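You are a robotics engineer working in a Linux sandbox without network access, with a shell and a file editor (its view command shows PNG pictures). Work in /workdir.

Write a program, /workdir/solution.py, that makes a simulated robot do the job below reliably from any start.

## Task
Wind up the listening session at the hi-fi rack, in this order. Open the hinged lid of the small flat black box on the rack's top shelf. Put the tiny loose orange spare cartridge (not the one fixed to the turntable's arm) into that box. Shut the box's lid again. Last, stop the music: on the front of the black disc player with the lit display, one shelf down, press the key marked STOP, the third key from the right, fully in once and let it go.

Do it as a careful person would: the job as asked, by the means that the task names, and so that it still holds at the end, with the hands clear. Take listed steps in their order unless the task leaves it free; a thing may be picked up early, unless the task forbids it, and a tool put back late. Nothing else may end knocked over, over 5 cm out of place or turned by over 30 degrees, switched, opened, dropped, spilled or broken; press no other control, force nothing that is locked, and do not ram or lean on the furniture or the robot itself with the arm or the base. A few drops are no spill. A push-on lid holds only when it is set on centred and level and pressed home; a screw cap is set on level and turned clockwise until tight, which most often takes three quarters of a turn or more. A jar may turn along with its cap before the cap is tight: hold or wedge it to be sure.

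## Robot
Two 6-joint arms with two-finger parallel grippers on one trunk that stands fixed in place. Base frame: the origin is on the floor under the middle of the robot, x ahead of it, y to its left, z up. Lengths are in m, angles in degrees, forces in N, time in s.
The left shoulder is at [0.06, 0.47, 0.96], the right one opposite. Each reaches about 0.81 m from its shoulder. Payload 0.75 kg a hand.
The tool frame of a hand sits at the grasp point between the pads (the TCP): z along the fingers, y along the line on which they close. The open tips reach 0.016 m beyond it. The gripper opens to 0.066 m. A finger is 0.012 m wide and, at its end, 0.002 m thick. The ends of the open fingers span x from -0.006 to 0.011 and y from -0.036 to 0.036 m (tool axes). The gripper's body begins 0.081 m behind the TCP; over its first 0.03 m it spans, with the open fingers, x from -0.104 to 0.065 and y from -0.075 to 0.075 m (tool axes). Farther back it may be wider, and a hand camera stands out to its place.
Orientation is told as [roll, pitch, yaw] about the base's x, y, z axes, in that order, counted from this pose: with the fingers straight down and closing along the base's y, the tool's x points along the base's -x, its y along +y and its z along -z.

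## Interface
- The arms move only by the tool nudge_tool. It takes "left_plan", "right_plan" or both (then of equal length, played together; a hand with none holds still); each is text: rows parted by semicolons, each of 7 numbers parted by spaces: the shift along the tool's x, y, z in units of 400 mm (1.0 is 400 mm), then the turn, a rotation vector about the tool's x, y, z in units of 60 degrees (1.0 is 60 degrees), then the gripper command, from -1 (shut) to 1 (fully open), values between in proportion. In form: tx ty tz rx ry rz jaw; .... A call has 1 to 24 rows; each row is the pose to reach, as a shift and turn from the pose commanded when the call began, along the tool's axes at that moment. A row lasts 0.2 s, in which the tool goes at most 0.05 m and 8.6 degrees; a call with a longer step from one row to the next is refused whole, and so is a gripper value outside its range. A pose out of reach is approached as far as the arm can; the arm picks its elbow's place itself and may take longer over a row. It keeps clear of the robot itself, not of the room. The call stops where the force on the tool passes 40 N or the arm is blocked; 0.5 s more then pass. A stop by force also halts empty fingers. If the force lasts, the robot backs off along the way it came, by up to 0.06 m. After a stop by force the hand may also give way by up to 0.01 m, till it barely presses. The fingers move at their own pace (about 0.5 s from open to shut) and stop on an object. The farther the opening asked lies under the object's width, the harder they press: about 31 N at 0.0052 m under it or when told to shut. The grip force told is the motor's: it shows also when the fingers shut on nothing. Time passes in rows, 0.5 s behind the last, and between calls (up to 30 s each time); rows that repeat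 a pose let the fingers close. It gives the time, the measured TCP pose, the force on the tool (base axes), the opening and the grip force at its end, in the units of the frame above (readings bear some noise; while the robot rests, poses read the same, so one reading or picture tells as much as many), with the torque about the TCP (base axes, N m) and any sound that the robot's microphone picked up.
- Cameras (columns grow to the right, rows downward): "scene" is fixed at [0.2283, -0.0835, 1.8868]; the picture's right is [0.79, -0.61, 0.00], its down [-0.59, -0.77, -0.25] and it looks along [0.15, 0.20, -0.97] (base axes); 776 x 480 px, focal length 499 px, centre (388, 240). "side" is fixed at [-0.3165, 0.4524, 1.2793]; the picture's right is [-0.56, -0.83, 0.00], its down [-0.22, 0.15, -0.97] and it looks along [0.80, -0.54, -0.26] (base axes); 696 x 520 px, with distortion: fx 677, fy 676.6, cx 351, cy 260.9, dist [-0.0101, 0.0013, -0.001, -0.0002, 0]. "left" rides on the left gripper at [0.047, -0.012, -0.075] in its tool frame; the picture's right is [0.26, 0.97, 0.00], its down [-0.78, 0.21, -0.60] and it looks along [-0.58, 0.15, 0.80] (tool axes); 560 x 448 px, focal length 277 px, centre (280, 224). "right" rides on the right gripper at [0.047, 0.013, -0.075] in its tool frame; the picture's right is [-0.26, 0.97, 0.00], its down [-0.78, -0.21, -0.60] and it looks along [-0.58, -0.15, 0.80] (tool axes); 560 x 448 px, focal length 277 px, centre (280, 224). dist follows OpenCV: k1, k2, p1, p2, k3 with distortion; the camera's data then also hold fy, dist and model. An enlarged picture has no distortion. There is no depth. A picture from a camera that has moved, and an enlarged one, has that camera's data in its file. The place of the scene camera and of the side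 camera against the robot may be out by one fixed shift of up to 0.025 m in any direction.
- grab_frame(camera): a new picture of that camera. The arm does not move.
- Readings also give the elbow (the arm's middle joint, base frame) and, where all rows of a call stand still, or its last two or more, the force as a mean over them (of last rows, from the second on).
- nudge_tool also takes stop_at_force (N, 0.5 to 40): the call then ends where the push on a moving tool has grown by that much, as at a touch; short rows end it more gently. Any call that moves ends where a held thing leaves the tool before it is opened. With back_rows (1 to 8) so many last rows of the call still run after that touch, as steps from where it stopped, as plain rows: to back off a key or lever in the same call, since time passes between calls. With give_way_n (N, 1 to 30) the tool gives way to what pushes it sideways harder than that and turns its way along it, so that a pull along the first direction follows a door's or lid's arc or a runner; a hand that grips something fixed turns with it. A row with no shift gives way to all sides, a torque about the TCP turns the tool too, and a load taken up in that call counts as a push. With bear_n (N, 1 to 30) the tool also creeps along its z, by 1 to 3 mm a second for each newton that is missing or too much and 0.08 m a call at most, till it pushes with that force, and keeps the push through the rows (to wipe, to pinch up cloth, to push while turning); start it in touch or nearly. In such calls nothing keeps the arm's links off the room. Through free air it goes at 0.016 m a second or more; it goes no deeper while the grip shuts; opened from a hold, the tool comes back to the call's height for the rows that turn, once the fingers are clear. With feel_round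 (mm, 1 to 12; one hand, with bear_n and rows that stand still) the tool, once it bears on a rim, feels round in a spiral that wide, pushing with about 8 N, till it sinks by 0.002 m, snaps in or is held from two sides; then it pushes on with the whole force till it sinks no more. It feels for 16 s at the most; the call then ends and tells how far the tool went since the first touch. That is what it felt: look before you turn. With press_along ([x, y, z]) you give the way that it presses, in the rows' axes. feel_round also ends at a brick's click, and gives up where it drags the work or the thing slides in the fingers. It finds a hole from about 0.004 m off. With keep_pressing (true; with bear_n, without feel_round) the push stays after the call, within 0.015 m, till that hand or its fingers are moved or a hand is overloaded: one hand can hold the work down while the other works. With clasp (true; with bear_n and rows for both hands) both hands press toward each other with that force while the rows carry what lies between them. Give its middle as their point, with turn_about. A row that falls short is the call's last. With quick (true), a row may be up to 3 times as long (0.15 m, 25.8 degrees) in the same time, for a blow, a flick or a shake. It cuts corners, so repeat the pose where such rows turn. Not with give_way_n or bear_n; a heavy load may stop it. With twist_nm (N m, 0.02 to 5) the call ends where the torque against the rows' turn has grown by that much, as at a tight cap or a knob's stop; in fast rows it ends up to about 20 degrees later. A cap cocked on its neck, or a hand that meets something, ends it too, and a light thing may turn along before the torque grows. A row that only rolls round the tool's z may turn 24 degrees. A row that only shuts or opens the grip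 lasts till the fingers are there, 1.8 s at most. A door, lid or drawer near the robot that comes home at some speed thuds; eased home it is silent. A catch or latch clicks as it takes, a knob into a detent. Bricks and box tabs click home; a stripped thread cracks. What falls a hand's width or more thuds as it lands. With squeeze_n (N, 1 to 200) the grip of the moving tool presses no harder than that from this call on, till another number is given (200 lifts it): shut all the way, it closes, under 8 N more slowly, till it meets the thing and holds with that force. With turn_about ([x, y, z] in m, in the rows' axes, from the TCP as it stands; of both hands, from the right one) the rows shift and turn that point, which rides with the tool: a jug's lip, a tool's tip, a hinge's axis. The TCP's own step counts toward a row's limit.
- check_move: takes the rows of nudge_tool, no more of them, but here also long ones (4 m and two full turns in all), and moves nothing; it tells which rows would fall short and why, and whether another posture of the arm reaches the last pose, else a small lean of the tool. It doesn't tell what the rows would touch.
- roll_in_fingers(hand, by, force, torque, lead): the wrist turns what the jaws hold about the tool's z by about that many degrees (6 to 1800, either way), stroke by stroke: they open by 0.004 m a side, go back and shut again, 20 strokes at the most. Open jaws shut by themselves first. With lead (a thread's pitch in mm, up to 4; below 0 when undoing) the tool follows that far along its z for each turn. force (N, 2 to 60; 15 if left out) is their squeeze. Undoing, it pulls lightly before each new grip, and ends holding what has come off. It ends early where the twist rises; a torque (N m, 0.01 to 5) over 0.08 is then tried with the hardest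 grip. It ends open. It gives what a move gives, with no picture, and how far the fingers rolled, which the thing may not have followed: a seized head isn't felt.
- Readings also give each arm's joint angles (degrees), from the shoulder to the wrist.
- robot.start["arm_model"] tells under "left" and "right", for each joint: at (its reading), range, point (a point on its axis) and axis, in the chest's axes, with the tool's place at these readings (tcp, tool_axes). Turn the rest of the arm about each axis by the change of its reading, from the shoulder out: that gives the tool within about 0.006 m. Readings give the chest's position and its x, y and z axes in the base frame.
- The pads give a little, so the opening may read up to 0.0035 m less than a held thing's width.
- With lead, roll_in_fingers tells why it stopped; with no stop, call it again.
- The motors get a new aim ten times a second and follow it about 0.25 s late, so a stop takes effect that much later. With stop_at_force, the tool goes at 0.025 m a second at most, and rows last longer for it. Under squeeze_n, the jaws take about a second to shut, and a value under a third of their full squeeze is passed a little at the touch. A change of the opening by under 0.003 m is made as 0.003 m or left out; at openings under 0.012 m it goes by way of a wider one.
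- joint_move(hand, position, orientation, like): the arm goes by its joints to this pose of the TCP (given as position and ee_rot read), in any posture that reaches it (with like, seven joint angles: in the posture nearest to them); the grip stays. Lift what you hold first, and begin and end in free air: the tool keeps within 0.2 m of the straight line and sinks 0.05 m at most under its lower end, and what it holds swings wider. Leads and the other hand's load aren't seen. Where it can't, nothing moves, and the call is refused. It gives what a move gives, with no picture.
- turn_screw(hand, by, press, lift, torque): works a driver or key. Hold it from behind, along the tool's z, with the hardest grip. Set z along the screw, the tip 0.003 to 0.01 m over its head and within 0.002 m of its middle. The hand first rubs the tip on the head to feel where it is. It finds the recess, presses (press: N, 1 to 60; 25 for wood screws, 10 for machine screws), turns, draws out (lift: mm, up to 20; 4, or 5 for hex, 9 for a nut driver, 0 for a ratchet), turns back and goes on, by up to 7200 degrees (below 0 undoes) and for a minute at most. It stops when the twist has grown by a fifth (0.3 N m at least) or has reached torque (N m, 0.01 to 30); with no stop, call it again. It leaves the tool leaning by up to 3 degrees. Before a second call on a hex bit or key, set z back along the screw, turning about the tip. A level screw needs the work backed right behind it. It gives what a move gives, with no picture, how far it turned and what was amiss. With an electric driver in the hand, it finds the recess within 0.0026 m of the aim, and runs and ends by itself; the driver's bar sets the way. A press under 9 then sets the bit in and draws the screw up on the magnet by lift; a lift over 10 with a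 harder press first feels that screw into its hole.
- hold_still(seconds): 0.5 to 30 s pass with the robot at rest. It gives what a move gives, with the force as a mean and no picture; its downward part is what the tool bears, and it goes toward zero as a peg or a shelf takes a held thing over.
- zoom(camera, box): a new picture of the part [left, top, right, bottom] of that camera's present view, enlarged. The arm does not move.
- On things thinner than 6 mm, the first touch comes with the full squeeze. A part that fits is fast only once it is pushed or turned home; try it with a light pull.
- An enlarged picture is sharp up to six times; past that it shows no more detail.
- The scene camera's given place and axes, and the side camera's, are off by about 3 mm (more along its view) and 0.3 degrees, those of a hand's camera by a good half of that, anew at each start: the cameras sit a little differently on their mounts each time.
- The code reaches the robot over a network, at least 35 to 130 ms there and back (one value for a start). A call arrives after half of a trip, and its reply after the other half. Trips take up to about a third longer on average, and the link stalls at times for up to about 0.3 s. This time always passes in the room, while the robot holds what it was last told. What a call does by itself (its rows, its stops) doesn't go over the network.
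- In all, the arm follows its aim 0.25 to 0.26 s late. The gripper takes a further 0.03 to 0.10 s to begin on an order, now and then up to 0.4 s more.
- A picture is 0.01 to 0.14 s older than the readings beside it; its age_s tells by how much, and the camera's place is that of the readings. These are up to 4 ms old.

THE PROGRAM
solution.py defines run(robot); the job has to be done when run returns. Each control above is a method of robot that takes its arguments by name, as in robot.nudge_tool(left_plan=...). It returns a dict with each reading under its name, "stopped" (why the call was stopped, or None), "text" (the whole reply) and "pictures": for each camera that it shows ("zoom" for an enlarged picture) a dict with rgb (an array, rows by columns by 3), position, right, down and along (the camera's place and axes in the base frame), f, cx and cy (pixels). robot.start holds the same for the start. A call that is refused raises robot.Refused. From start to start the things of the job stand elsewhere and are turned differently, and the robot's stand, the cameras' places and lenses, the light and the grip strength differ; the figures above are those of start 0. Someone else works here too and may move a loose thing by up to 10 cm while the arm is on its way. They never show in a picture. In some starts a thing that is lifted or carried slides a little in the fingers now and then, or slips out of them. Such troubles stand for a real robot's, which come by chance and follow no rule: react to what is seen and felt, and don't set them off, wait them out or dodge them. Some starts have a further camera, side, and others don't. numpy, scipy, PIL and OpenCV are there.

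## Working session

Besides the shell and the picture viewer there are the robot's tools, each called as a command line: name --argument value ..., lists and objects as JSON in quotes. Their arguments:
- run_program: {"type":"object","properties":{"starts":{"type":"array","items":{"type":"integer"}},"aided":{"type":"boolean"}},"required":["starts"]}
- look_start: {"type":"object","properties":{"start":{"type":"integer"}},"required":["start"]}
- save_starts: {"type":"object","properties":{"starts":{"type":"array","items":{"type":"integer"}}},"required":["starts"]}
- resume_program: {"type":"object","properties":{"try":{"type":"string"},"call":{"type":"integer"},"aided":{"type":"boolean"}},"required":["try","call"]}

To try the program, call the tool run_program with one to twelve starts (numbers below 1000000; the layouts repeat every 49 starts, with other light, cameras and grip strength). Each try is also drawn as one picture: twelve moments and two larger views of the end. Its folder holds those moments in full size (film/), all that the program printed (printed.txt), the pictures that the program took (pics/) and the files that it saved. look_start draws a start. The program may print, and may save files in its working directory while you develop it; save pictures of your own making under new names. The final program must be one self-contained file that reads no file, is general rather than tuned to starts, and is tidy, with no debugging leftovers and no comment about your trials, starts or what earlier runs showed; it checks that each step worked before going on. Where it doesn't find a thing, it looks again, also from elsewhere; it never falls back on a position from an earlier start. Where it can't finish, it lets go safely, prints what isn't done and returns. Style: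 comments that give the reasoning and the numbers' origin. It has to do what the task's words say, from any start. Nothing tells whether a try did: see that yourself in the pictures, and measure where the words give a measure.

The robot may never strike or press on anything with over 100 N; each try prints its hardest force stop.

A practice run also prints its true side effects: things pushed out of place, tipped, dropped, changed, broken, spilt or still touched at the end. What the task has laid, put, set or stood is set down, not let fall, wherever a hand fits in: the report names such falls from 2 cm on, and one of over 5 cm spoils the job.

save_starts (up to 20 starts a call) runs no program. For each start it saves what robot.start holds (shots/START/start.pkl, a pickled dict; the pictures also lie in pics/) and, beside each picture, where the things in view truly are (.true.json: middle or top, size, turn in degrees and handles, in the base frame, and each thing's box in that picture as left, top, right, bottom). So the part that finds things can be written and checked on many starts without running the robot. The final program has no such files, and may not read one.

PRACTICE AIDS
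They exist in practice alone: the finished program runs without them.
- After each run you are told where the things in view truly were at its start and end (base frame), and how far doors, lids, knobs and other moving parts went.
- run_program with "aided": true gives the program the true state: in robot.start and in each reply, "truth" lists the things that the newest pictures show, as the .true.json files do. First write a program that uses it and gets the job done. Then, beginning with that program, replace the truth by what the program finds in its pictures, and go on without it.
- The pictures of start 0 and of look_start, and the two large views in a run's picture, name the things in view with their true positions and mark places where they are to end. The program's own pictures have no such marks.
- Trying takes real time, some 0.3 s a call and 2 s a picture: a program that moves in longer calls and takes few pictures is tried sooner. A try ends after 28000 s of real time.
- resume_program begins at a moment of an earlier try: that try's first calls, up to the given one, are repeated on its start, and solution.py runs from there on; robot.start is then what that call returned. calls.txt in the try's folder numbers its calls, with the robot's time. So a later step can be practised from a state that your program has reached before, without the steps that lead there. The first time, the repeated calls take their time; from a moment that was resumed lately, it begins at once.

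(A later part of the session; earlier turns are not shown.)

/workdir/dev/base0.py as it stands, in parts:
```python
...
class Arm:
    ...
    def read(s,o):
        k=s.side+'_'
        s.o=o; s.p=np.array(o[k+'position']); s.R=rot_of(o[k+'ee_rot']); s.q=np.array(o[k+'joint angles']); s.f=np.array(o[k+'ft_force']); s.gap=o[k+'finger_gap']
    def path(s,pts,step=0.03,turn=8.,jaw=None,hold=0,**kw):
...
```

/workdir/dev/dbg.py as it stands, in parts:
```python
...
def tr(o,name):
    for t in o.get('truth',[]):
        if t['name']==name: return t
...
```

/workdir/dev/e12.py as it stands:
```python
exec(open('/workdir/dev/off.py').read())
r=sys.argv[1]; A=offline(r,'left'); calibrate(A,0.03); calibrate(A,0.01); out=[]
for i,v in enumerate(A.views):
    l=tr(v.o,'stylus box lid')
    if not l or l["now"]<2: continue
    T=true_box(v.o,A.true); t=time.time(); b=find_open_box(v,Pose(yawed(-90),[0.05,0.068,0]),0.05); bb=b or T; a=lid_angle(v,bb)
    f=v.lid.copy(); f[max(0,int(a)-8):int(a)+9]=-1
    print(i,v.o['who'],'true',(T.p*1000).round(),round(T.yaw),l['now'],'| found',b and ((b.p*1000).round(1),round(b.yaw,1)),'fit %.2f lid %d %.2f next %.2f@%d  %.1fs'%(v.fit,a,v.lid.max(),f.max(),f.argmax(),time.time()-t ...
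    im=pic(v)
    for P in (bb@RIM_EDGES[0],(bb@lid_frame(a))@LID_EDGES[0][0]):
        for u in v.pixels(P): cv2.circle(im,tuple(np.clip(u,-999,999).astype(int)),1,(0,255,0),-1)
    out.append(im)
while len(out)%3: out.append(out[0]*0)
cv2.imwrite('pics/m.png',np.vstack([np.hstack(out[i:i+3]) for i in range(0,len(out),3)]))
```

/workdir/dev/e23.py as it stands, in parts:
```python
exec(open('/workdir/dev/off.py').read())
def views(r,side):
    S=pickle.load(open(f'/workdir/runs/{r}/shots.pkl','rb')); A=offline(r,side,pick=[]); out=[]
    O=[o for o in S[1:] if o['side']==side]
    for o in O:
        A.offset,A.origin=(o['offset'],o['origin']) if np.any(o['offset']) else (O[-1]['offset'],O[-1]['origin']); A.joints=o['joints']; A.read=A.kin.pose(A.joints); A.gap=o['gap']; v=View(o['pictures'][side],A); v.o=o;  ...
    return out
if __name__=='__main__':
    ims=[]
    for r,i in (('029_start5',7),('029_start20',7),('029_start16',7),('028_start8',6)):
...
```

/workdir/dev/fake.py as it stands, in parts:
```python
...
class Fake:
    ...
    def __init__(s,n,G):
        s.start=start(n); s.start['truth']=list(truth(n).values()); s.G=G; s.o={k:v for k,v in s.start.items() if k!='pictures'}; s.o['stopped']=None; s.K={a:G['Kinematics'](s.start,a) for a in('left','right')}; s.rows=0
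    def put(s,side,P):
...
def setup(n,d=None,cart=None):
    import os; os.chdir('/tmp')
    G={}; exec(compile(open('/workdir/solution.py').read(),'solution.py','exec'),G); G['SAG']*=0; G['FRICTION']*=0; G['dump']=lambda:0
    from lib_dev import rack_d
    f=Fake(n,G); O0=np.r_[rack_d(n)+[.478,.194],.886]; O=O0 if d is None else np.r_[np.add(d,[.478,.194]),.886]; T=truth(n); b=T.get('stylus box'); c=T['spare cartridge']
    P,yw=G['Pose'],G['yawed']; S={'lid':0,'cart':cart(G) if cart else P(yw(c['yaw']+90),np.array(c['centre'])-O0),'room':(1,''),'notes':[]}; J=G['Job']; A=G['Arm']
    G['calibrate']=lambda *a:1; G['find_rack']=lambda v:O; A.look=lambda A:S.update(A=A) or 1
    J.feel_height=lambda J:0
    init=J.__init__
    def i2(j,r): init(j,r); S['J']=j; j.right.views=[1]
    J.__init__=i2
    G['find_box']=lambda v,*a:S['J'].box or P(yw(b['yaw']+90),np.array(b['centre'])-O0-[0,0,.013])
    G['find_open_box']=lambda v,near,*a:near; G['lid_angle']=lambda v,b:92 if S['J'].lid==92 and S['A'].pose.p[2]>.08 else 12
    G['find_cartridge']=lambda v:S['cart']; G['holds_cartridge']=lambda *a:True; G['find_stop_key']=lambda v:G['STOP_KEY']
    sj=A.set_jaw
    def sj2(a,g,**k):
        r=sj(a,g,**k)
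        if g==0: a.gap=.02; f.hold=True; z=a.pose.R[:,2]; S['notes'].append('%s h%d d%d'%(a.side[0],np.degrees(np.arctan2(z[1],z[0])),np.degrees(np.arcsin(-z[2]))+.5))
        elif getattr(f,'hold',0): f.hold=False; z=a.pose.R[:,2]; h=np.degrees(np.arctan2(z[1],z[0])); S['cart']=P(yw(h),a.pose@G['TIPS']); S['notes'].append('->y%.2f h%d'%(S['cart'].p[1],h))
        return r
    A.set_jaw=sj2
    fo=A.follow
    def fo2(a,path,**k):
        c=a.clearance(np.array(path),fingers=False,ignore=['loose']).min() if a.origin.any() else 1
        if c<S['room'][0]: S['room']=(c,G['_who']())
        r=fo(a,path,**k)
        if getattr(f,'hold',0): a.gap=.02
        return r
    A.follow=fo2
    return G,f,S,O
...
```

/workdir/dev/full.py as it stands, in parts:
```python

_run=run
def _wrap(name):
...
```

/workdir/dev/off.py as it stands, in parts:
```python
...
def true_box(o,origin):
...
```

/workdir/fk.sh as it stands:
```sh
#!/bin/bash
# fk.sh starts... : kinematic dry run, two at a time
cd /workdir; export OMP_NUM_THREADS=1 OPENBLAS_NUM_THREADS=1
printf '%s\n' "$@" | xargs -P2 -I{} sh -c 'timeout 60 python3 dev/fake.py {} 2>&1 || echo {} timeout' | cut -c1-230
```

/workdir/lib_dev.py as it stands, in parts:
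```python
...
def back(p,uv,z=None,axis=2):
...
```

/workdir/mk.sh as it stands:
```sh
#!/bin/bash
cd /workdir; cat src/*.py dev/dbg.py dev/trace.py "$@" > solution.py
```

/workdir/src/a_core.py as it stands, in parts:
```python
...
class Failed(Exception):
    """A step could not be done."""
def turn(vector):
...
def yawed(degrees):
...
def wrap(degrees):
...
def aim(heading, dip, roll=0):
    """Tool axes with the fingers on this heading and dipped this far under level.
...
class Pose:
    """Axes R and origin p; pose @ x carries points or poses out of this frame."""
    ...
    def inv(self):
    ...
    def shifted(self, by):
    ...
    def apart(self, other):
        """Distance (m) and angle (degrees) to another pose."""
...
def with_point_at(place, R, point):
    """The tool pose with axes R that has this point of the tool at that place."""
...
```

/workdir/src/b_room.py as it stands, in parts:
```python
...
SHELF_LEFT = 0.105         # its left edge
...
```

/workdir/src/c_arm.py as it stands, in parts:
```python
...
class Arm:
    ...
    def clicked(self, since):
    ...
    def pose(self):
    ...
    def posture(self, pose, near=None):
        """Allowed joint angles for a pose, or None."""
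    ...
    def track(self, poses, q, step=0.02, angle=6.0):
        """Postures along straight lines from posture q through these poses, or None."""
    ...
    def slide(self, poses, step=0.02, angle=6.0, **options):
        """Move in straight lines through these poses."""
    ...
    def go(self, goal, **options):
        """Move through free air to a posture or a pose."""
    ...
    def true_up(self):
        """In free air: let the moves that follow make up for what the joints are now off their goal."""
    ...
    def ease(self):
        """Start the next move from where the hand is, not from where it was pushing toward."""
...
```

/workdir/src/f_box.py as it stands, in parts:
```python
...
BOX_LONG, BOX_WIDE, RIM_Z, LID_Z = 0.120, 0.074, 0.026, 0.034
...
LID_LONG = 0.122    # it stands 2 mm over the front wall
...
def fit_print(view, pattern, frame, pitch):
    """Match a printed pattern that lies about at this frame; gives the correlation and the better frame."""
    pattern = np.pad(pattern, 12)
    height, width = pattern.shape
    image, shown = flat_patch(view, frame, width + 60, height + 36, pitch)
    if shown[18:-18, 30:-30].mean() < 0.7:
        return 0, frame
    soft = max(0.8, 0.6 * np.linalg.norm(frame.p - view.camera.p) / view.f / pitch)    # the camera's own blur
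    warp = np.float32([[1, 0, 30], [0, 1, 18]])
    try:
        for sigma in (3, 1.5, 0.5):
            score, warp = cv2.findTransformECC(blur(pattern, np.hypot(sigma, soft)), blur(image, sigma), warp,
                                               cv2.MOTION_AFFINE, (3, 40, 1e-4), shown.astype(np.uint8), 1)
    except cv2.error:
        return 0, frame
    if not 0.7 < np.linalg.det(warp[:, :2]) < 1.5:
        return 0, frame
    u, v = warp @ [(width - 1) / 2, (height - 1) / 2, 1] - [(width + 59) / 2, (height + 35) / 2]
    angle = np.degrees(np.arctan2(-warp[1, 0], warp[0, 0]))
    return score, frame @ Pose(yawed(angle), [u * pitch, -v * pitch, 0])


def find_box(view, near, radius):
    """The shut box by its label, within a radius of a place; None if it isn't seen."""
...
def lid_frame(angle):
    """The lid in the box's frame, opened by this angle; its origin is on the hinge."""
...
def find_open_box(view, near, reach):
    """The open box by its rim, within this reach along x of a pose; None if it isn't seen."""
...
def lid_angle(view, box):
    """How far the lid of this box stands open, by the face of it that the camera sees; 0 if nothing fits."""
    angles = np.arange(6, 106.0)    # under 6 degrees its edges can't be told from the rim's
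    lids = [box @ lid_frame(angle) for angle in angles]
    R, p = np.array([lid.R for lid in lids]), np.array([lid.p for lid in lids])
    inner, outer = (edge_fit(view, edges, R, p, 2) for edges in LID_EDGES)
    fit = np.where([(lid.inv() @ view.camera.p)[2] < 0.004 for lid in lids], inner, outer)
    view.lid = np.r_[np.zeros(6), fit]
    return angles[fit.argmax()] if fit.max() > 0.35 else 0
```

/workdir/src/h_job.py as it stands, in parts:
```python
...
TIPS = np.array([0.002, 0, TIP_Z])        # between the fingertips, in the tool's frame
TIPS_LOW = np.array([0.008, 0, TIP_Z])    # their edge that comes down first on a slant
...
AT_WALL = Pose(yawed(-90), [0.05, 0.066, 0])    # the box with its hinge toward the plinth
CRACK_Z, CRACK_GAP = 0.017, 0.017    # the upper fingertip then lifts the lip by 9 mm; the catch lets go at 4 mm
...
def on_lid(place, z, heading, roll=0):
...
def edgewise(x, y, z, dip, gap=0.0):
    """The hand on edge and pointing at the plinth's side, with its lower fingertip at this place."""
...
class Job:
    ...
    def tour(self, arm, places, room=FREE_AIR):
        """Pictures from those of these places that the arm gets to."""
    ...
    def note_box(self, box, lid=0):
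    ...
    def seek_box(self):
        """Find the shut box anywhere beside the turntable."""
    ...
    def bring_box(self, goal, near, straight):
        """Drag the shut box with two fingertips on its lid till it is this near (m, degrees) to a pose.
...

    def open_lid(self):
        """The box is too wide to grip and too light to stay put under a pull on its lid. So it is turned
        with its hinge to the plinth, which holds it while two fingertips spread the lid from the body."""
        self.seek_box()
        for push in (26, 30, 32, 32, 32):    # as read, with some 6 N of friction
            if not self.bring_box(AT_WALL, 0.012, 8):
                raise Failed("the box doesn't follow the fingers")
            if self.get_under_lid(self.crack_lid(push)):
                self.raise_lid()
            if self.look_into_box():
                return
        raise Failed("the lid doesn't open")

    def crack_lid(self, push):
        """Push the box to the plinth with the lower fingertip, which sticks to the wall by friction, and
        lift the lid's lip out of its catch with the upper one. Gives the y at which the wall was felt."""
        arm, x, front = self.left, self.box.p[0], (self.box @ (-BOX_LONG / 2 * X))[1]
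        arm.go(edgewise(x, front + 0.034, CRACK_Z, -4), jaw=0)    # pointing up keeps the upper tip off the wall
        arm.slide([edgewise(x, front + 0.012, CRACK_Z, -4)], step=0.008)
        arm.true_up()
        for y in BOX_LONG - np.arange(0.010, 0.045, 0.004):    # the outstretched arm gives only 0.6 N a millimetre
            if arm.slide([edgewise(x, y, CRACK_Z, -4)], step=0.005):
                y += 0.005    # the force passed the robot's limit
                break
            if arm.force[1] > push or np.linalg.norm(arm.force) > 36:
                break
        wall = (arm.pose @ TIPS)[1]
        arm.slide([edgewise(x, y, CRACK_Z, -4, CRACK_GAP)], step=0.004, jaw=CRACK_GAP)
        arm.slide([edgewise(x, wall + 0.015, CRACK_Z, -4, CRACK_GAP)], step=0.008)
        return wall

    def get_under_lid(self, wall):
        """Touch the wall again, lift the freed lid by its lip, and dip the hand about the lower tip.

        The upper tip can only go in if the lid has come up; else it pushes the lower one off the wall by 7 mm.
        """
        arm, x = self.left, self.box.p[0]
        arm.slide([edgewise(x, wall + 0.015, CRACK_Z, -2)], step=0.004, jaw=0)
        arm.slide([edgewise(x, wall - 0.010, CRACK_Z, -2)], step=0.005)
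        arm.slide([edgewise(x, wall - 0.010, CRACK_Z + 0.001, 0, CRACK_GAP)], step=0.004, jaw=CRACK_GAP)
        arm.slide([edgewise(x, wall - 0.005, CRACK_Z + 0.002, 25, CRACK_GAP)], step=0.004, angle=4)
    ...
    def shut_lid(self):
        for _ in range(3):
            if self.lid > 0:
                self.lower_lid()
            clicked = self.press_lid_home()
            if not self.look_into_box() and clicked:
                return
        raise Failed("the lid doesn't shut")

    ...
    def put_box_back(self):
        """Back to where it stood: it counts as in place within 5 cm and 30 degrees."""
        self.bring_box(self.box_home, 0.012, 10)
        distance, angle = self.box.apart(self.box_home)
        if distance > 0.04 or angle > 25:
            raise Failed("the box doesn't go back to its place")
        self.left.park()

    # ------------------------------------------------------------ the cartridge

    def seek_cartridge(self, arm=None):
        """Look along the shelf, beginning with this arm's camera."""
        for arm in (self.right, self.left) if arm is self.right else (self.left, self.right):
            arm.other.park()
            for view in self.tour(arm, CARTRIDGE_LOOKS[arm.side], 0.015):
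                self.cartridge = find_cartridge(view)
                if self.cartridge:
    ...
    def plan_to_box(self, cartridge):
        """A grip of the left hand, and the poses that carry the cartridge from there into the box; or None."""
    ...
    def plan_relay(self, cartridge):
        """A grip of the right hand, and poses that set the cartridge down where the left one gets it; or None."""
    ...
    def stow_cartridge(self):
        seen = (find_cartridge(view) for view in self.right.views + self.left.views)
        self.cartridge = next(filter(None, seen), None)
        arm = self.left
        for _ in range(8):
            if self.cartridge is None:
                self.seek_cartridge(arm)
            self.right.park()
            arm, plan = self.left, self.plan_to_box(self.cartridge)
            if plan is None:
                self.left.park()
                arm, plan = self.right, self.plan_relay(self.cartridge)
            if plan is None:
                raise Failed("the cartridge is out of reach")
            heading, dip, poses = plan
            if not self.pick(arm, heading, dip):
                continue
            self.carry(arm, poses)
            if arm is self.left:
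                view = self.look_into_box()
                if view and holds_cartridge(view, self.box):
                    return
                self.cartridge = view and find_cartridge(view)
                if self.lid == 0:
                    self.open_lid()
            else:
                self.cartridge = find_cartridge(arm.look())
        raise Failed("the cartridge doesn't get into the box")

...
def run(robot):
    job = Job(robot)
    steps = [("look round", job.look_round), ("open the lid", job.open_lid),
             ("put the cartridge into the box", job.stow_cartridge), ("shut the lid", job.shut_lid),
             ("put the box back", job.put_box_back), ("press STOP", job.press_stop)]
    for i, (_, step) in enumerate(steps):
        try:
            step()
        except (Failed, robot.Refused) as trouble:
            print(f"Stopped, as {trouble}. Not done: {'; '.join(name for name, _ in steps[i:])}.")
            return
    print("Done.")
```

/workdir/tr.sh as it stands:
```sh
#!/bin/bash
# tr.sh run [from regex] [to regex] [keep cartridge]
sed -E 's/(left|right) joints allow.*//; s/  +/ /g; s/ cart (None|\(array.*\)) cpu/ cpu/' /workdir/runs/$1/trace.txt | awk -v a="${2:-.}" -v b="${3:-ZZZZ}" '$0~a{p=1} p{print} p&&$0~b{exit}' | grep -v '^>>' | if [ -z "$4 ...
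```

```bash
cd /workdir && python3 dev/e12.py 031_start2
```

```text
12 tour:851 true [64. 72.  0.] -90 95.9 | found (array([64. , 73.5, -0. ]), np.float64(-90.0)) fit 0.90 lid 71 0.58 next 0.55@98  0.5s
13 pick:1135 true [64. 72.  0.] -90 95.9 | found None fit 0.00 lid 0 0.00 next 0.00@9  0.4s
14 pick:1135 true [64. 72.  0.] -90 95.9 | found None fit 0.27 lid 0 0.12 next 0.12@11  0.4s
15 tour:851 true [65. 71.  0.] -90 95.0 | found (array([65. , 72.5, -0. ]), np.float64(-90.0)) fit 0.90 lid 71 0.59 next 0.57@96  0.4s
16 tour:851 true [65. 71.  0.] -90 95.0 | found (array([65., 72., -0.]), np.float64(-89.5)) fit 0.88 lid 70 0.58 next 0.57@96  0.4s
17 tour:851 true [65. 71.  0.] -90 95.0 | found (array([65. , 71.5, -0. ]), np.float64(-89.5)) fit 0.90 lid 70 0.51 next 0.49@96  0.5s
18 tour:851 true [65. 71.  0.] -90 95.0 | found (array([65.5, 71.5, -0. ]), np.float64(-90.0)) fit 0.88 lid 70 0.59 next 0.55@96  0.4s
```

View /workdir/pics/m.png

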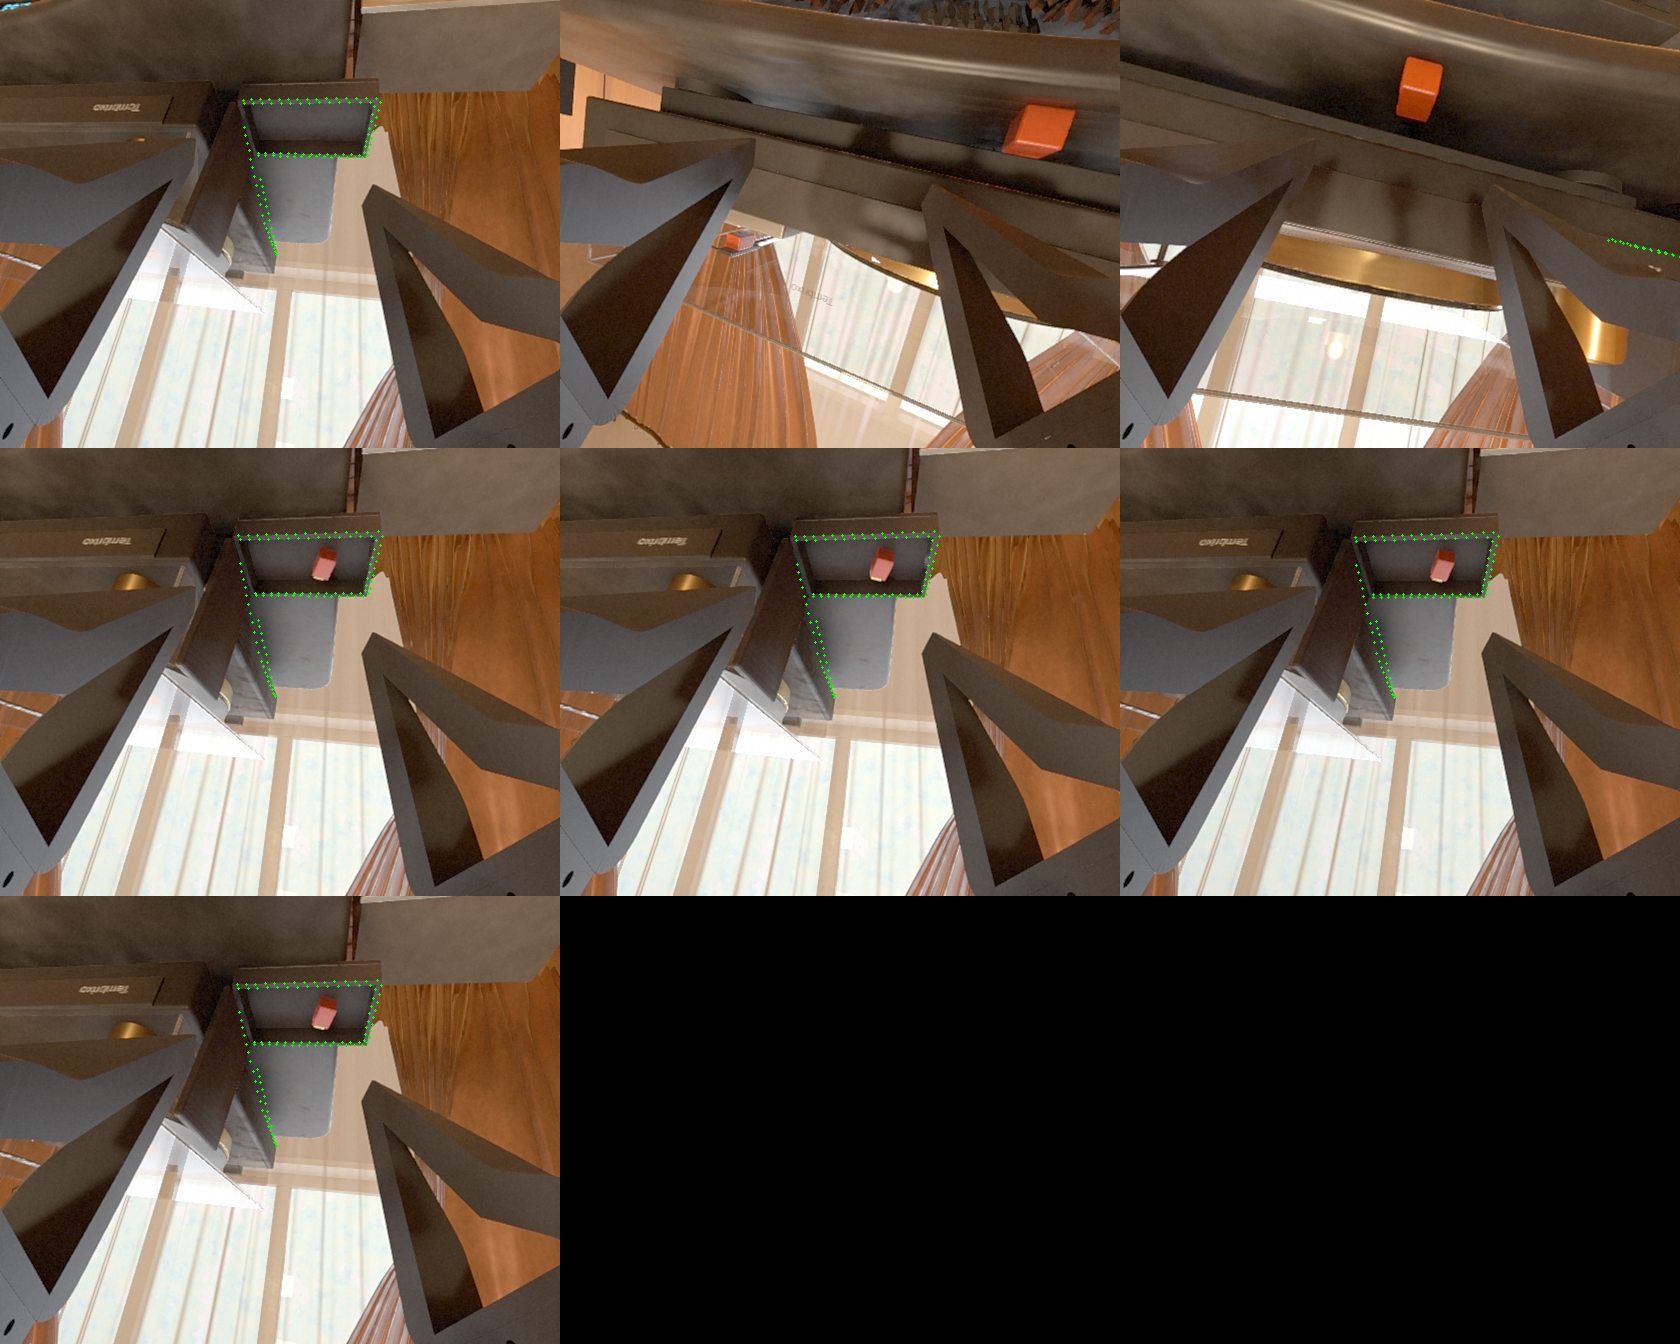

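```bash
cd /workdir && python3 - <<'EOF'
s=open('src/f_box.py').read()
s=s.replace('''    fit = np.where([(lid.inv() @ view.camera.p)[2] < 0.004 for lid in lids], inner, outer)
''','''    side = np.array([(lid.inv() @ view.camera.p)[2] - 0.004 for lid in lids])
    fit = np.where(side < 0, inner, outer) * (np.abs(side) > 0.025)    # edge on, it would fit any one line
''')
s=s.replace('''    if not 0.7 < np.linalg.det(warp[:, :2]) < 1.5:
        return 0, frame
''','''    wide, narrow = np.linalg.svd(warp[:, :2], compute_uv=False)
    view.warp = wide, narrow
    if wide > 1.2 or narrow < 0.8 or wide > 1.15 * narrow:    # the print doesn't lie in that plane
        return 0, frame
''')
open('src/f_box.py','w').write(s)
EOF
cat > dev/e26.py <<'EOF'
__name__='x'; exec(open('/workdir/dev/e23.py').read())
_fp=fit_print; F=[]
def fit_print(v,*a):
    v.warp=None; r=_fp(v,*a); F.append((r[0],v.warp)); return r
for r in sys.argv[1:]:
    for i,v in enumerate(views(r,'left')):
        l=tr(v.o,'stylus box lid'); T=true_box(v.o,pickle.load(open(f'runs/{r}/shots.pkl','rb'))[0]['origin']) if l and tr(v.o,'stylus box') else None
        if i<7 or not T or v.o['who'].startswith('pick'): continue
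        F.clear(); b=find_box(v,T.p,0.07); sc,w=max(F,key=lambda f:f[0]); s='%s %d %s lid %.0f: label %.2f %s'%(r,i,v.o['who'][:5],l['now'],sc,w and np.round(w,2))
        if b: s+=' err %s'%((b.p-T.p)[:2]*1000).round()
        if l['now']>1 and abs(wrap(T.yaw+90))<12:
            b=find_open_box(v,Pose(yawed(-90),[0.05,0.068,0]),0.11); s+=' | rim %.2f'%v.fit
            if b: a=lid_angle(v,b); s+=' err %s lid %d %.2f'%(((b.p-T.p)[:2]*1000).round(),a,v.lid.max())
        print(s)
EOF
python3 dev/e26.py 031_start2 031_start6 027_start6 025_start6 031_start1 2>&1 | cut -c1-150
```

```text
031_start2 7 tour: lid -0: label 0.94 [1.03 1.  ] err [1. 2.]
031_start2 8 hover lid -0: label 0.97 [1.03 1.01] err [-1. -1.]
031_start2 9 hover lid -0: label 0.96 [0.99 0.97] err [-1.  3.]
031_start2 10 hover lid -0: label 0.94 [0.99 0.97] err [-2.  2.]
031_start2 11 hover lid -0: label 0.92 [0.98 0.96] err [-3.  3.]
031_start2 12 tour: lid 96: label 0.00 [1.22 0.36] | rim 0.86 err [-2.  3.] lid 98 0.57
031_start2 15 tour: lid 95: label 0.00 [1.08 0.45] | rim 0.86 err [-2.  3.] lid 96 0.51
031_start2 16 tour: lid 95: label 0.00 [1.02 0.46] | rim 0.87 err [-2.  3.] lid 95 0.53
031_start2 17 tour: lid 95: label 0.00 [1.09 0.46] | rim 0.86 err [-2.  3.] lid 95 0.46
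031_start2 18 tour: lid 95: label 0.00 [1.07 0.54] | rim 0.85 err [-1.  3.] lid 95 0.48
031_start6 7 tour: lid -0: label 0.96 [1.02 0.98] err [ 1. -2.]
031_start6 8 hover lid -0: label 0.91 [0.97 0.97] err [-0. -4.]
031_start6 9 hover lid -0: label 0.89 [0.97 0.95] err [-0. -4.]
031_start6 10 hover lid -0: label 0.91 [0.97 0.96] err [ 0. -4.]
031_start6 11 hover lid -0: label 0.93 [0.97 0.97] err [-0. -4.]
031_start6 12 hover lid -0: label 0.88 [0.98 0.96] err [ 0. -4.]
031_start6 13 tour: lid 87: label 0.00 [1.64 0.12] | rim 0.84 err [ 2. -2.] lid 87 0.68
031_start6 15 tour: lid 87: label 0.00 [1.33 0.53] | rim 0.80 err [ 1. -4.] lid 87 0.74
025_start6 7 tour: lid -0: label 0.96 [1.01 0.98] err [ 0. -1.]
025_start6 8 hover lid -0: label 0.74 [0.96 0.95]
025_start6 9 tour: lid -0: label 0.94 [1.03 0.99] err [-0. -1.]
025_start6 10 hover lid -0: label 0.90 [0.97 0.96] err [-1. -2.]
025_start6 11 hover lid -0: label 0.89 [0.97 0.95] err [-1. -3.]
025_start6 12 hover lid -0: label 0.92 [0.97 0.96] err [-1. -3.]
025_start6 13 hover lid -0: label 0.92 [0.97 0.96] err [-1. -3.]
025_start6 14 hover lid -0: label 0.90 [0.99 0.97] err [-0. -3.]
025_start6 15 hover lid -0: label 0.93 [0.98 0.97] err [-0. -3.]
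025_start6 16 tour: lid -0: label 0.93 [0.99 0.98] err [ 0. -1.]
025_start6 17 hover lid -0: label 0.92 [0.99 0.97] err [-0. -3.]
025_start6 18 tour: lid 7: label 0.89 [1.1  0.98] err [ 9. -4.] | rim 0.42 err [12.  2.] lid 0 0.24
025_start6 19 hover lid 7: label 0.89 [1.07 0.93] err [  3. -11.] | rim 0.29
025_start6 20 hover lid 3: label 0.87 [0.98 0.94] err [ 0. -4.] | rim 0.33 err [ 76. -22.] lid 0 0.08
025_start6 21 tour: lid 89: label 0.00 [1.1  0.27] | rim 0.74 err [-1. -2.] lid 88 0.73
025_start6 23 tour: lid 89: label 0.00 [1.09 0.58] | rim 0.83 err [-1. -3.] lid 87 0.75
025_start6 24 tour: lid 68: label 0.00 [1.9 0.4] | rim 0.72 err [-1. -2.] lid 70 0.62
025_start6 25 tour: lid 30: label 0.00 [1.07 0.59] | rim 0.56 err [-2. -4.] lid 26 0.59
025_start6 26 tour: lid 30: label 0.00 [1.66 0.77] | rim 0.71 err [-4. -2.] lid 29 0.49
025_start6 27 tour: lid 30: label 0.00 [1.16 0.7 ] | rim 0.52 err [-2. -2.] lid 27 0.57
025_start6 28 tour: lid 30: label 0.00 [1.01 0.81] | rim 0.47 err [-2. -1.] lid 27 0.69
031_start1 7 tour: lid -0: label 0.93 [1.01 1.  ] err [ 1. -0.]
031_start1 8 hover lid -0: label 0.88 [1.01 0.98] err [0. 0.]
031_start1 9 hover lid -0: label 0.88 [0.99 0.96] err [-1.  1.]
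031_start1 10 hover lid -0: label 0.92 [0.99 0.96] err [-1.  2.]
031_start1 11 hover lid -0: label 0.93 [1.   0.98] err [0. 2.]
031_start1 12 hover lid -0: label 0.92 [0.99 0.98] err [-1.  2.]
031_start1 13 tour: lid -0: label 0.94 [1.02 0.99] err [-0.  0.]
031_start1 14 hover lid -0: label 0.92 [1.   0.98] err [-0.  2.]
031_start1 15 tour: lid 96: label 0.00 [1.74 0.24] | rim 0.88 err [-0.  1.] lid 96 0.69
```

```bash
cd /workdir && ./tr.sh 031_start1 'crack_lid:' '<< get_under_lid True' | grep 'crack\|get_und' | cut -c1-110;  ./tr.sh 031_start2 'crack_lid:' '<< get_under_lid True' | cut -c1-110; ./tr.sh 031_start6 'crack_lid:' '<< get_under_lid True' | cut -c1-110 | tail -10
```

```text
crack_lid:945 l n24 t124 tip 51 161 17 h-90 d-3 g0 f -13 -2 6 | box 52 64 13 y-89 t0 lid -0.0 
crack_lid:946 l n4 t125 tip 51 139 17 h-90 d-3 g0 f 10 1 -5 | box 52 64 13 y-89 t0 lid -0.0 
crack_lid:949 l n7 t127 tip 54 121 16 h-88 d-4 g0 f 9 13 -7 | box 53 60 13 y-90 t1 lid -0.0 
crack_lid:949 l n2 t128 tip 55 121 16 h-88 d-4 g0 f 4 15 -5 | box 55 60 14 y-90 t1 lid -0.0 
crack_lid:949 l n2 t129 tip 57 121 16 h-87 d-4 g0 f -1 17 -2 | box 56 59 14 y-90 t1 lid -0.0 
crack_lid:949 l n2 t130 tip 58 121 16 h-87 d-4 g0 f -12 21 0 | box 57 59 14 y-90 t2 lid -0.0 
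crack_lid:949 l n2 t131 tip 60 121 16 h-87 d-3 g0 f -13 23 0 | box 59 59 15 y-90 t2 lid -0.0 
crack_lid:949 l n2 t132 tip 60 120 16 h-87 d-3 g0 f -18 28 3 | box 59 59 15 y-90 t2 lid -0.0 
crack_lid:955 l n4 t134 tip 64 122 18 h-86 d-4 g17 f 13 23 -11 | box 61 59 15 y-90 t1 lid 0.0 
crack_lid:956 l n7 t136 tip 50 135 19 h-89 d-4 g17 f -6 -2 -2 | box 51 60 13 y-89 t0 lid -0.0 
<< crack_lid 0.12038006926179445 box [51. 66. 0.] -89 lid 0 cpu 0.3
get_under:965 l n3 t137 tip 52 135 13 h-89 d-2 g0 f -1 0 1 | box 51 60 13 y-89 t0 lid -0.0 
get_under:966 l n7 t139 tip 53 121 11 h-88 d-1 g0 f 2 10 -4 | box 52 60 13 y-90 t0 lid -0.0 
get_under:967 l n4 t140 tip 54 122 16 h-88 d0 g16 f 11 10 -11 | box 53 60 17 y-90 t0 lid -0.0 
get_under:968 l n8 t142 tip 55 125 18 h-88 d25 g16 f 0 10 -9 | box 53 60 16 y-90 t1 lid 0.0 
get_under:971 l n8 t144 tip 51 147 26 h-90 d14 g12 f -14 -1 2 | box 52 61 13 y-89 t0 lid -0.0 
<< get_under_lid False box [51. 66. 0.] -89 lid 0 cpu 0.1
crack_lid:945 l n36 t164 tip 52 158 18 h-90 d-3 g0 f -12 -2 6 | box 52 61 13 y-89 t0 lid -0.0 
crack_lid:946 l n4 t166 tip 51 135 16 h-89 d-3 g0 f 12 1 -6 | box 52 61 13 y-89 t0 lid -0.0 
crack_lid:949 l n7 t168 tip 55 121 16 h-88 d-3 g0 f 4 11 -5 | box 55 60 13 y-90 t1 lid -0.0 
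crack_lid:949 l n2 t168 tip 57 121 16 h-88 d-3 g0 f 4 14 -6 | box 56 60 14 y-90 t1 lid -0.0 
crack_lid:949 l n2 t169 tip 58 121 15 h-88 d-3 g0 f -8 17 -3 | box 57 59 14 y-90 t1 lid -0.0 
crack_lid:949 l n2 t170 tip 59 121 15 h-88 d-3 g0 f -16 20 0 | box 59 59 14 y-90 t2 lid -0.0 
crack_lid:949 l n2 t171 tip 61 121 16 h-87 d-3 g0 f -18 24 0 | box 61 59 15 y-90 t2 lid -0.0 
crack_lid:949 l n2 t172 tip 62 120 16 h-87 d-3 g0 f -16 27 1 | box 61 59 15 y-90 t2 lid -0.0 
crack_lid:949 l n2 t173 tip 64 121 15 h-87 d-3 g0 f -22 29 4 | box 64 59 15 y-90 t2 lid -0.0 
crack_lid:955 l n4 t174 tip 67 123 20 h-86 d-4 g12 f 2 4 -2 | box 65 60 15 y-90 t1 lid 2.6 STOP stopped in row
crack_lid:956 l n4 t176 tip 53 133 30 h-90 d-3 g17 f 14 0 -9 | box 65 60 13 y-90 t0 lid 2.6 stops so far: 1, t
<< crack_lid 0.12054655932037536 box [52. 63. 0.] -89 lid 0 cpu 0.4
get_under:965 l n3 t177 tip 53 133 23 h-90 d-1 g0 f -3 0 2 | box 65 60 13 y-90 t0 lid 2.6 stops so far: 1, the
get_under:966 l n7 t179 tip 57 121 23 h-88 d-1 g0 f 10 13 -4 | box 69 60 13 y-90 t1 lid 2.6 stops so far: 1, t
get_under:967 l n4 t180 tip 57 121 26 h-88 d0 g17 f 17 10 -12 | box 69 59 16 y-90 t2 lid 4.6 stops so far: 1, 
get_under:968 l n8 t182 tip 58 119 32 h-88 d25 g16 f 0 7 -6 | box 69 60 16 y-90 t3 lid 10.3 stops so far: 1, t
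<< get_under_lid True box [52. 63. 0.] -89 lid 0 cpu 0.1
crack_lid:945 l n25 t126 tip 50 161 18 h-90 d-3 g0 f -7 0 5 | box 52 64 13 y-92 t0 lid -0.0 
crack_lid:946 l n4 t128 tip 50 140 16 h-90 d-3 g0 f -5 2 3 | box 52 64 13 y-92 t0 lid -0.0 
crack_lid:949 l n7 t130 tip 53 122 17 h-88 d-4 g0 f -10 20 6 | box 57 60 14 y-90 t1 lid -0.0 
crack_lid:949 l n2 t131 tip 55 122 17 h-88 d-4 g0 f -14 25 7 | box 59 59 14 y-90 t1 lid -0.0 
crack_lid:949 l n2 t132 tip 56 121 17 h-88 d-4 g0 f -15 30 7 | box 59 59 14 y-90 t2 lid -0.0 
crack_lid:955 l n4 t133 tip 59 123 20 h-87 d-4 g12 f 0 0 -1 | box 61 60 15 y-90 t1 lid 2.6 STOP stopped in row
crack_lid:956 l n4 t134 tip 48 135 29 h-90 d-4 g17 f 10 -2 -10 | box 60 60 13 y-90 t0 lid 2.6 stops so far: 1,
<< crack_lid 0.12149041559451827 box [49. 67. 0.] -92 lid 0 cpu 0.3
get_under:965 l n3 t135 tip 48 135 22 h-90 d-2 g0 f -6 0 5 | box 60 60 13 y-90 t0 lid 2.6 stops so far: 1, the
get_under:966 l n7 t137 tip 54 122 24 h-89 d-2 g0 f -12 19 5 | box 63 60 13 y-90 t0 lid 2.5 stops so far: 1, t
get_under:967 l n4 t139 tip 55 122 27 h-88 d0 g17 f 12 11 -14 | box 64 59 16 y-90 t3 lid 5.3 stops so far: 1, 
get_under:968 l n8 t141 tip 54 119 32 h-88 d25 g16 f 2 8 -7 | box 63 60 16 y-90 t3 lid 11.0 stops so far: 1, t
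<< get_under_lid True box [49. 67. 0.] -92 lid 0 cpu 0.1
crack_lid:949 l n2 t141 tip 61 115 16 h-87 d-3 g0 f 17 25 -10 | box 65 59 14 y-90 t2 lid -0.0 
crack_lid:949 l n2 t142 tip 61 115 16 h-86 d-3 g0 f 15 28 -10 | box 66 59 14 y-90 t2 lid -0.0 
crack_lid:955 l n4 t144 tip 63 116 24 h-86 d-4 g17 f 16 26 -13 | box 66 60 15 y-90 t2 lid 3.5 
crack_lid:956 l n8 t146 tip 55 131 33 h-90 d-3 g17 f -21 -7 6 | box 61 61 13 y-90 t0 lid 3.1 
<< crack_lid 0.11477071799635527 box [55. 69. 0.] -95 lid 0 cpu 0.4
get_under:965 l n3 t147 tip 57 130 24 h-90 d-1 g0 f -7 -1 5 | box 61 61 13 y-90 t0 lid 3.1 
get_under:966 l n7 t149 tip 57 116 19 h-89 d-1 g0 f 20 13 -9 | box 61 60 13 y-90 t0 lid 2.6 
get_under:967 l n4 t151 tip 57 115 21 h-89 d0 g17 f 24 13 -11 | box 62 60 15 y-90 t2 lid 2.8 
get_under:968 l n8 t153 tip 56 114 26 h-89 d25 g16 f 23 8 -6 | box 62 61 13 y-90 t0 lid 8.5 
<< get_under_lid True box [55. 69. 0.] -95 lid 0 cpu 0.1
```

```bash
cd /workdir && python3 - <<'EOF'
s=open('src/h_job.py').read()
a=s.index('    def open_lid(self):'); b=s.index('    # ------------------------------------------------------------ the cartridge')
s=s[:a]+'''    def open_lid(self):
        """The box is too wide to grip and too light to stay put under a pull on its lid. So it is turned
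        with its hinge to the plinth, which holds it while two fingertips spread the lid from the body."""
        if self.box is None:
            self.seek_box()
        for push in (25, 28, 30, 28, 32, 30):    # as read, with some 6 N of friction
            self.bring_lid_down()
            if not self.bring_box(AT_WALL, 0.012, 8):
                raise Failed("the box doesn't follow the fingers")
            wall = self.crack_lid(push)
            if abs(wall - BOX_LONG) < 0.012 and self.get_under_lid(wall):
                self.left.origin = self.left.origin + (wall - BOX_LONG) * Y    # touch is surer than the pictures
                self.raise_lid()
            if self.look_into_box():
                return
        raise Failed("the lid doesn't open")

    def crack_lid(self, push):
        """Push the box to the plinth with the lower fingertip, which sticks to the wall by friction, and
        lift the lid's lip out of its catch with the upper one. Gives the y at which the wall was felt."""
        arm, x, front = self.left, self.box.p[0], (self.box @ (-BOX_LONG / 2 * X))[1]
        arm.go(edgewise(x, front + 0.034, CRACK_Z, -4), jaw=0)    # pointing up keeps the upper tip off the wall
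        arm.slide([edgewise(x, front + 0.012, CRACK_Z, -4)], step=0.008)
        arm.true_up()
        drift = 0
        for y in BOX_LONG - np.arange(0.010, 0.045, 0.004):    # the outstretched arm gives only 0.6 N a millimetre
            if arm.slide([edgewise(x - drift, y, CRACK_Z, -4)], step=0.005):
                y += 0.005    # the force passed the robot's limit
                break
            tip = arm.pose @ TIPS
            if arm.force[1] > push or np.linalg.norm(arm.force) > 36 or tip[1] < BOX_LONG - 0.012:
                break
            drift += 0.6 * (tip[0] - x)    # the wrist swerves, which would use up the friction
        wall = (arm.pose @ TIPS)[1]
        arm.slide([edgewise(x - drift, y, CRACK_Z, -4, CRACK_GAP)], step=0.004, jaw=CRACK_GAP)
        arm.slide([edgewise(x, BOX_LONG + 0.018, CRACK_Z, -4, CRACK_GAP)], step=0.008)
        return wall

    def get_under_lid(self, wall):
        """Touch the wall again, lift the freed lid by its lip, and dip the hand about the lower tip.

        The upper tip can only go in if the lid has come up; else it pushes the lower one off the wall by 7 mm.
        """
        arm, x = self.left, self.box.p[0]
        arm.slide([edgewise(x, wall + 0.015, CRACK_Z, -2)], step=0.004, jaw=0)
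        arm.slide([edgewise(x, wall - 0.010, CRACK_Z, -2)], step=0.005)
        arm.slide([edgewise(x, wall - 0.010, CRACK_Z + 0.001, 0, CRACK_GAP)], step=0.004, jaw=CRACK_GAP)
        arm.slide([edgewise(x, wall - 0.005, CRACK_Z + 0.002, 25, CRACK_GAP)], step=0.004, angle=4)
        if (arm.pose @ (TIPS + CRACK_GAP / 2 * Y))[1] < wall + 0.0035:
            return True
        arm.slide([edgewise(x, wall + 0.03, CRACK_Z, 15, CRACK_GAP)], step=0.006, jaw=0.012)
        return False

    def raise_lid(self):
        """With the upper fingertip under it, swing the lid up and lay it flat against the plinth.

        The last push is under the plinth's top edge, so that a gap for a finger stays between lid and cover.
        """
        arm, x, gap = self.left, self.box.p[0], 0.045
        arm.slide([edgewise(x, BOX_LONG, 0.017, 35, 0.030)], step=0.004, angle=4, jaw=0.030)
        arm.slide([edgewise(x, BOX_LONG + 0.002, 0.017, 35, gap)], step=0.004, jaw=gap)
        clear = [edgewise(x, BOX_LONG + 0.007, z, 35, gap) for z in (0.019, RIM_Z + 0.005)]    # of the front wall
        arm.slide(clear + [edgewise(x, y, z, 33, -gap) for y, z in ((0.080, 0.078), (0.055, 0.090))], step=0.008)
        arm.slide([edgewise(x, y, z, 36, -0.02) for y, z in ((0.030, 0.085), (0.014, 0.072), (0.003, 0.070))],
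                  step=0.006, jaw=0.02)
        arm.slide([edgewise(x, 0.03, 0.075, 36, -0.02), edgewise(x, 0.10, 0.11, 30, -0.02)])
        self.note_box(Pose(AT_WALL.R, [x, 0.068, 0]), 90)

    def look_into_box(self):
        """Look at the box from the side; gives that picture if its lid is up, else None."""
        x = self.box.p[0]
        for view in self.tour(self.left, [(x - 0.10, 0.08, 0.16, -20, 62), (x - 0.09, 0.08, 0.10, -20, 50),
                                          (x - 0.13, 0.09, 0.19, -15, 68)], 0.015):
            box = find_box(view, self.box.p, 0.11)    # the label shows only while the lid is down
            if box:
                return self.note_box(box)
            box = find_open_box(view, self.box, 0.11)
            lid = lid_angle(view, box) if box else 0
            if lid:
                self.note_box(box, lid)
                return view if lid > 78 else None
        return self.seek_box()

    def shut_lid(self):
        """Shut it, and put the box back. A stiff catch is pressed home there, where the shelf backs the lip."""
        heard = len(self.left.sounds)
        self.bring_lid_down()
        self.put_box_back()
        for _ in range(2):
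            if not self.left.clicked(heard):
                self.press_lid(self.box @ ((0.012 - BOX_LONG / 2) * X))
                self.put_box_back()
        if not self.left.clicked(heard):
            raise Failed("the lid's catch doesn't click")

    def bring_lid_down(self):
        for _ in range(4):
            if self.lid == 0:
                return
            if self.lid > 35:
                self.lower_lid()
            self.press_lid([self.box.p[0], SHELF_LEFT - 0.010])    # any further out, the box would tip
            self.look_into_box()
        raise Failed("the lid doesn't come down")

    def lower_lid(self):
        """Hook one finger over the lid's top, with the other one under it in case it falls, and bring it down.

        The finger also slides toward the hinge: that friction pins the light box, which else might tip.
        """
        arm, gap = self.left, 0.032 if self.lid > 80 else 0

        def behind(angle, radius, lean):
            _, y, z = self.box @ lid_frame(angle) @ (-radius, 0, LID_Z - RIM_Z + 0.006)
            R = turn(-np.radians(lean) * Y) @ aim(-90, np.clip(angle - 20, 28, 58), -90)
            return with_point_at([self.box.p[0], max(y, -0.004), z], R, TIPS - gap / 2 * Y)    # the cover is at -0.0075

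        for lean in (0, 12, 24):    # toward the robot, for more reach
            start = behind(self.lid, LID_LONG + 0.018, lean)
            arc = [behind(angle, radius, lean)
                   for angle, radius in zip(np.linspace(self.lid, 28, 6), np.linspace(LID_LONG - 0.008, 0.090, 6))]
            q = arm.posture(start.shifted(0.012 * (Y + Z)))
            if q is not None and arm.track([start] + arc, q) is not None:
                break
        arm.go(q, jaw=gap)
        arm.slide([start], step=0.008)
        arm.true_up()
        arm.slide(arc, step=0.006)
        arm.slide([arm.pose.shifted(-0.05 * arm.pose.R[:, 2])], step=0.01)
        self.note_box(self.box, 28)

    def press_lid(self, place):
        """Press down on the lid here, in steps, till its catch clicks."""
        arm = self.left
        arm.go(on_lid(place, LID_Z + 0.025 + 0.09 * np.tan(np.radians(self.lid)), -76), jaw=0.02)
        heard = len(arm.sounds)
        for z in LID_Z - np.arange(0.002, 0.045, 0.004):
            stopped = arm.slide([on_lid(place, z, -76)], step=0.006)
            missed = (arm.pose @ TIPS_LOW)[2] < RIM_Z - 0.002
            if stopped or missed or arm.clicked(heard) or np.linalg.norm(arm.force) > 33:
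                break
        arm.ease()
        arm.slide([arm.pose.shifted(0.03 * Z)])
        self.note_box(self.box)

    def put_box_back(self):
        """Back to where it stood: it counts as in place within 5 cm and 30 degrees."""
        self.bring_box(self.box_home, 0.012, 10)
        distance, angle = self.box.apart(self.box_home)
        if distance > 0.04 or angle > 25:
            raise Failed("the box doesn't go back to its place")

'''+s[b:]
s=s.replace('''("shut the lid", job.shut_lid),
             ("put the box back", job.put_box_back), ("press STOP", job.press_stop)]''','''
             ("shut the lid and put the box back", job.shut_lid), ("press STOP", job.press_stop)]''').replace("job.stow_cartridge), \n","job.stow_cartridge),\n")
s=s.replace('''                if self.lid == 0:
                    self.open_lid()''','''                if not view:
                    self.open_lid()''')
open('src/h_job.py','w').write(s)
s=open('dev/full.py').read().replace('press_lid_home','press_lid')
open('dev/full.py','w').write(s)
s=open('dev/fake.py').read()
s=s.replace("s.o['stopped']=None;","s.o['stopped']=None; s.o['text']='heard: click';")
s=s.replace("G['find_box']=lambda v,*a:S['J'].box or P(","G['find_box']=lambda v,*a:None if S['J'].lid else S['J'].box or P(")
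s=s.replace("92 if S['J'].lid==92 and S['A'].pose.p[2]>.08 else 12","S['J'].lid")
s=s.replace("    sj=A.set_jaw\n","    cl,gu=J.crack_lid,J.get_under_lid; J.crack_lid=lambda *a:(cl(*a),.12)[1]; J.get_under_lid=lambda *a:(gu(*a),True)[1]\n    sj=A.set_jaw\n")
open('dev/fake.py','w').write(s)
EOF
sed -i 's/timeout 60/timeout 200/' fk.sh; ./mk.sh dev/full.py; ./fk.sh 6 1 5 24 20 16
```

```text
1 [ 0.   -0.05] cart -0.32 -160 rows 1139 room 11 carry:1181 l h-45 d36 ->y0.08 h-19 Done. 10s
6 [0.05 0.05] cart -0.31 91 rows 1154 room 16 stroke:918 l h-6 d45 ->y0.08 h-20 Done. 10s
24 [-0.05 -0.15] cart -0.35 88 rows 1281 room 10 stroke:918 r h-1 d45 ->y-0.14 h0 l h0 d36 ->y0.08 h-19 Done. 14s
5 [-0.15  0.05] cart -0.27 0 rows 1125 room 0 seek_key:1257 l h0 d45 ->y0.08 h-20 Done. 16s
16 [0.05 0.05] cart -0.20 91 rows 1101 room 10 stroke:918 l h1 d45 ->y0.08 h-20 Done. 10s
20 [-0.1  0.1] cart -0.33 -78 rows 1189 room 12 stroke:918 l h11 d45 ->y0.08 h-19 Done. 15s
```

```bash
cd /workdir && cat > dev/e27.py <<'EOF'
import sys; sys.path.insert(0,'/workdir/dev')
from fake import *
D=eval(sys.argv[1]); XS=eval(sys.argv[2]); YS=eval(sys.argv[3]); YAWS=eval(sys.argv[4])
for d in D:
    G,f,S,O=setup(1,d); J=G['Job'](f); J.left.origin=J.right.origin=O; P,yw=G['Pose'],G['yawed']; J.note_box(P(yw(-90),[.055,.068,0]),90)
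    for x in XS:
        out=[]
        for y in YS:
            s=''
            for yaw in YAWS:
                c=P(yw(yaw),[x,y,.0075]); 
                if G['room_distance'](c.p+O+[0,0,-.0085],O)>0: s+='_'; continue
                s+='L' if J.plan_to_box(c) else 'r' if J.plan_relay(c) else '.' if next(G['grips'](J.right,c),None) is None else '?'
            out.append(s)
        print(d,'%6.3f'%x,*out,flush=True)
EOF
export OMP_NUM_THREADS=1 OPENBLAS_NUM_THREADS=1; time (python3 dev/e27.py "[(0,-.05)]" "[-.03,-.015,-.003,.006]" "[-.45,-.35,-.228,-.15,-.05]" "[0,16,45,70]" & python3 dev/e27.py "[(-.15,-.05)]" "[-.03,-.015,-.003,.006]" "[-.45,-.35,-.228,-.15,-.05]" "[0,16,45,70]"; wait)
```

```text
(-0.15, -0.05) -0.030 rrrr rLLL LLLL LLLL LLLL
(0, -0.05) -0.030 rrrr rLLr LLLL LLLL LLLL
(-0.15, -0.05) -0.015 rrrr rrLL LLLL LLLL LLLL
(0, -0.05) -0.015 rrrr rrrr LLLL LLLL LLLL
(-0.15, -0.05) -0.003 rr.r rr.r LL.L LL.L LL.L
(0, -0.05) -0.003 rr.r rr.r LL.L LL.L LL.L
(-0.15, -0.05)  0.006 ??.. ??.. ??.. ??.. ??..
(0, -0.05)  0.006 ??.. ??.. ??.. ??.. ....
real	1m41.654s
user	3m15.516s
sys	0m0.966s
```

```bash
cd /workdir && grep '<< pick\|<< plan_relay' runs/031_start1/trace.txt | cut -c1-200; python3 dev/mont.py 2 560 $(ls runs/031_start1/pics/*_left.png | tail -1) $(ls runs/031_start1/pics/*_right.png | tail -1)
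```

```text
<< plan_relay  box [68. 73. -0.] -90 lid 96.0 cart (array([ -26., -322.,    8.]), 16) cpu 1.8
<< pick True box [68. 73. -0.] -90 lid 96.0 cart (array([ -29., -324.,   11.]), 21) cpu 0.5
<< pick False box [68. 73. -0.] -90 lid 96.0 cart (array([   0., -227.,    5.]), 18) cpu 0.4
<< plan_relay  box [68. 73. -0.] -90 lid 96.0 cart (array([   0., -227.,    5.]), 18) cpu 2.1
```

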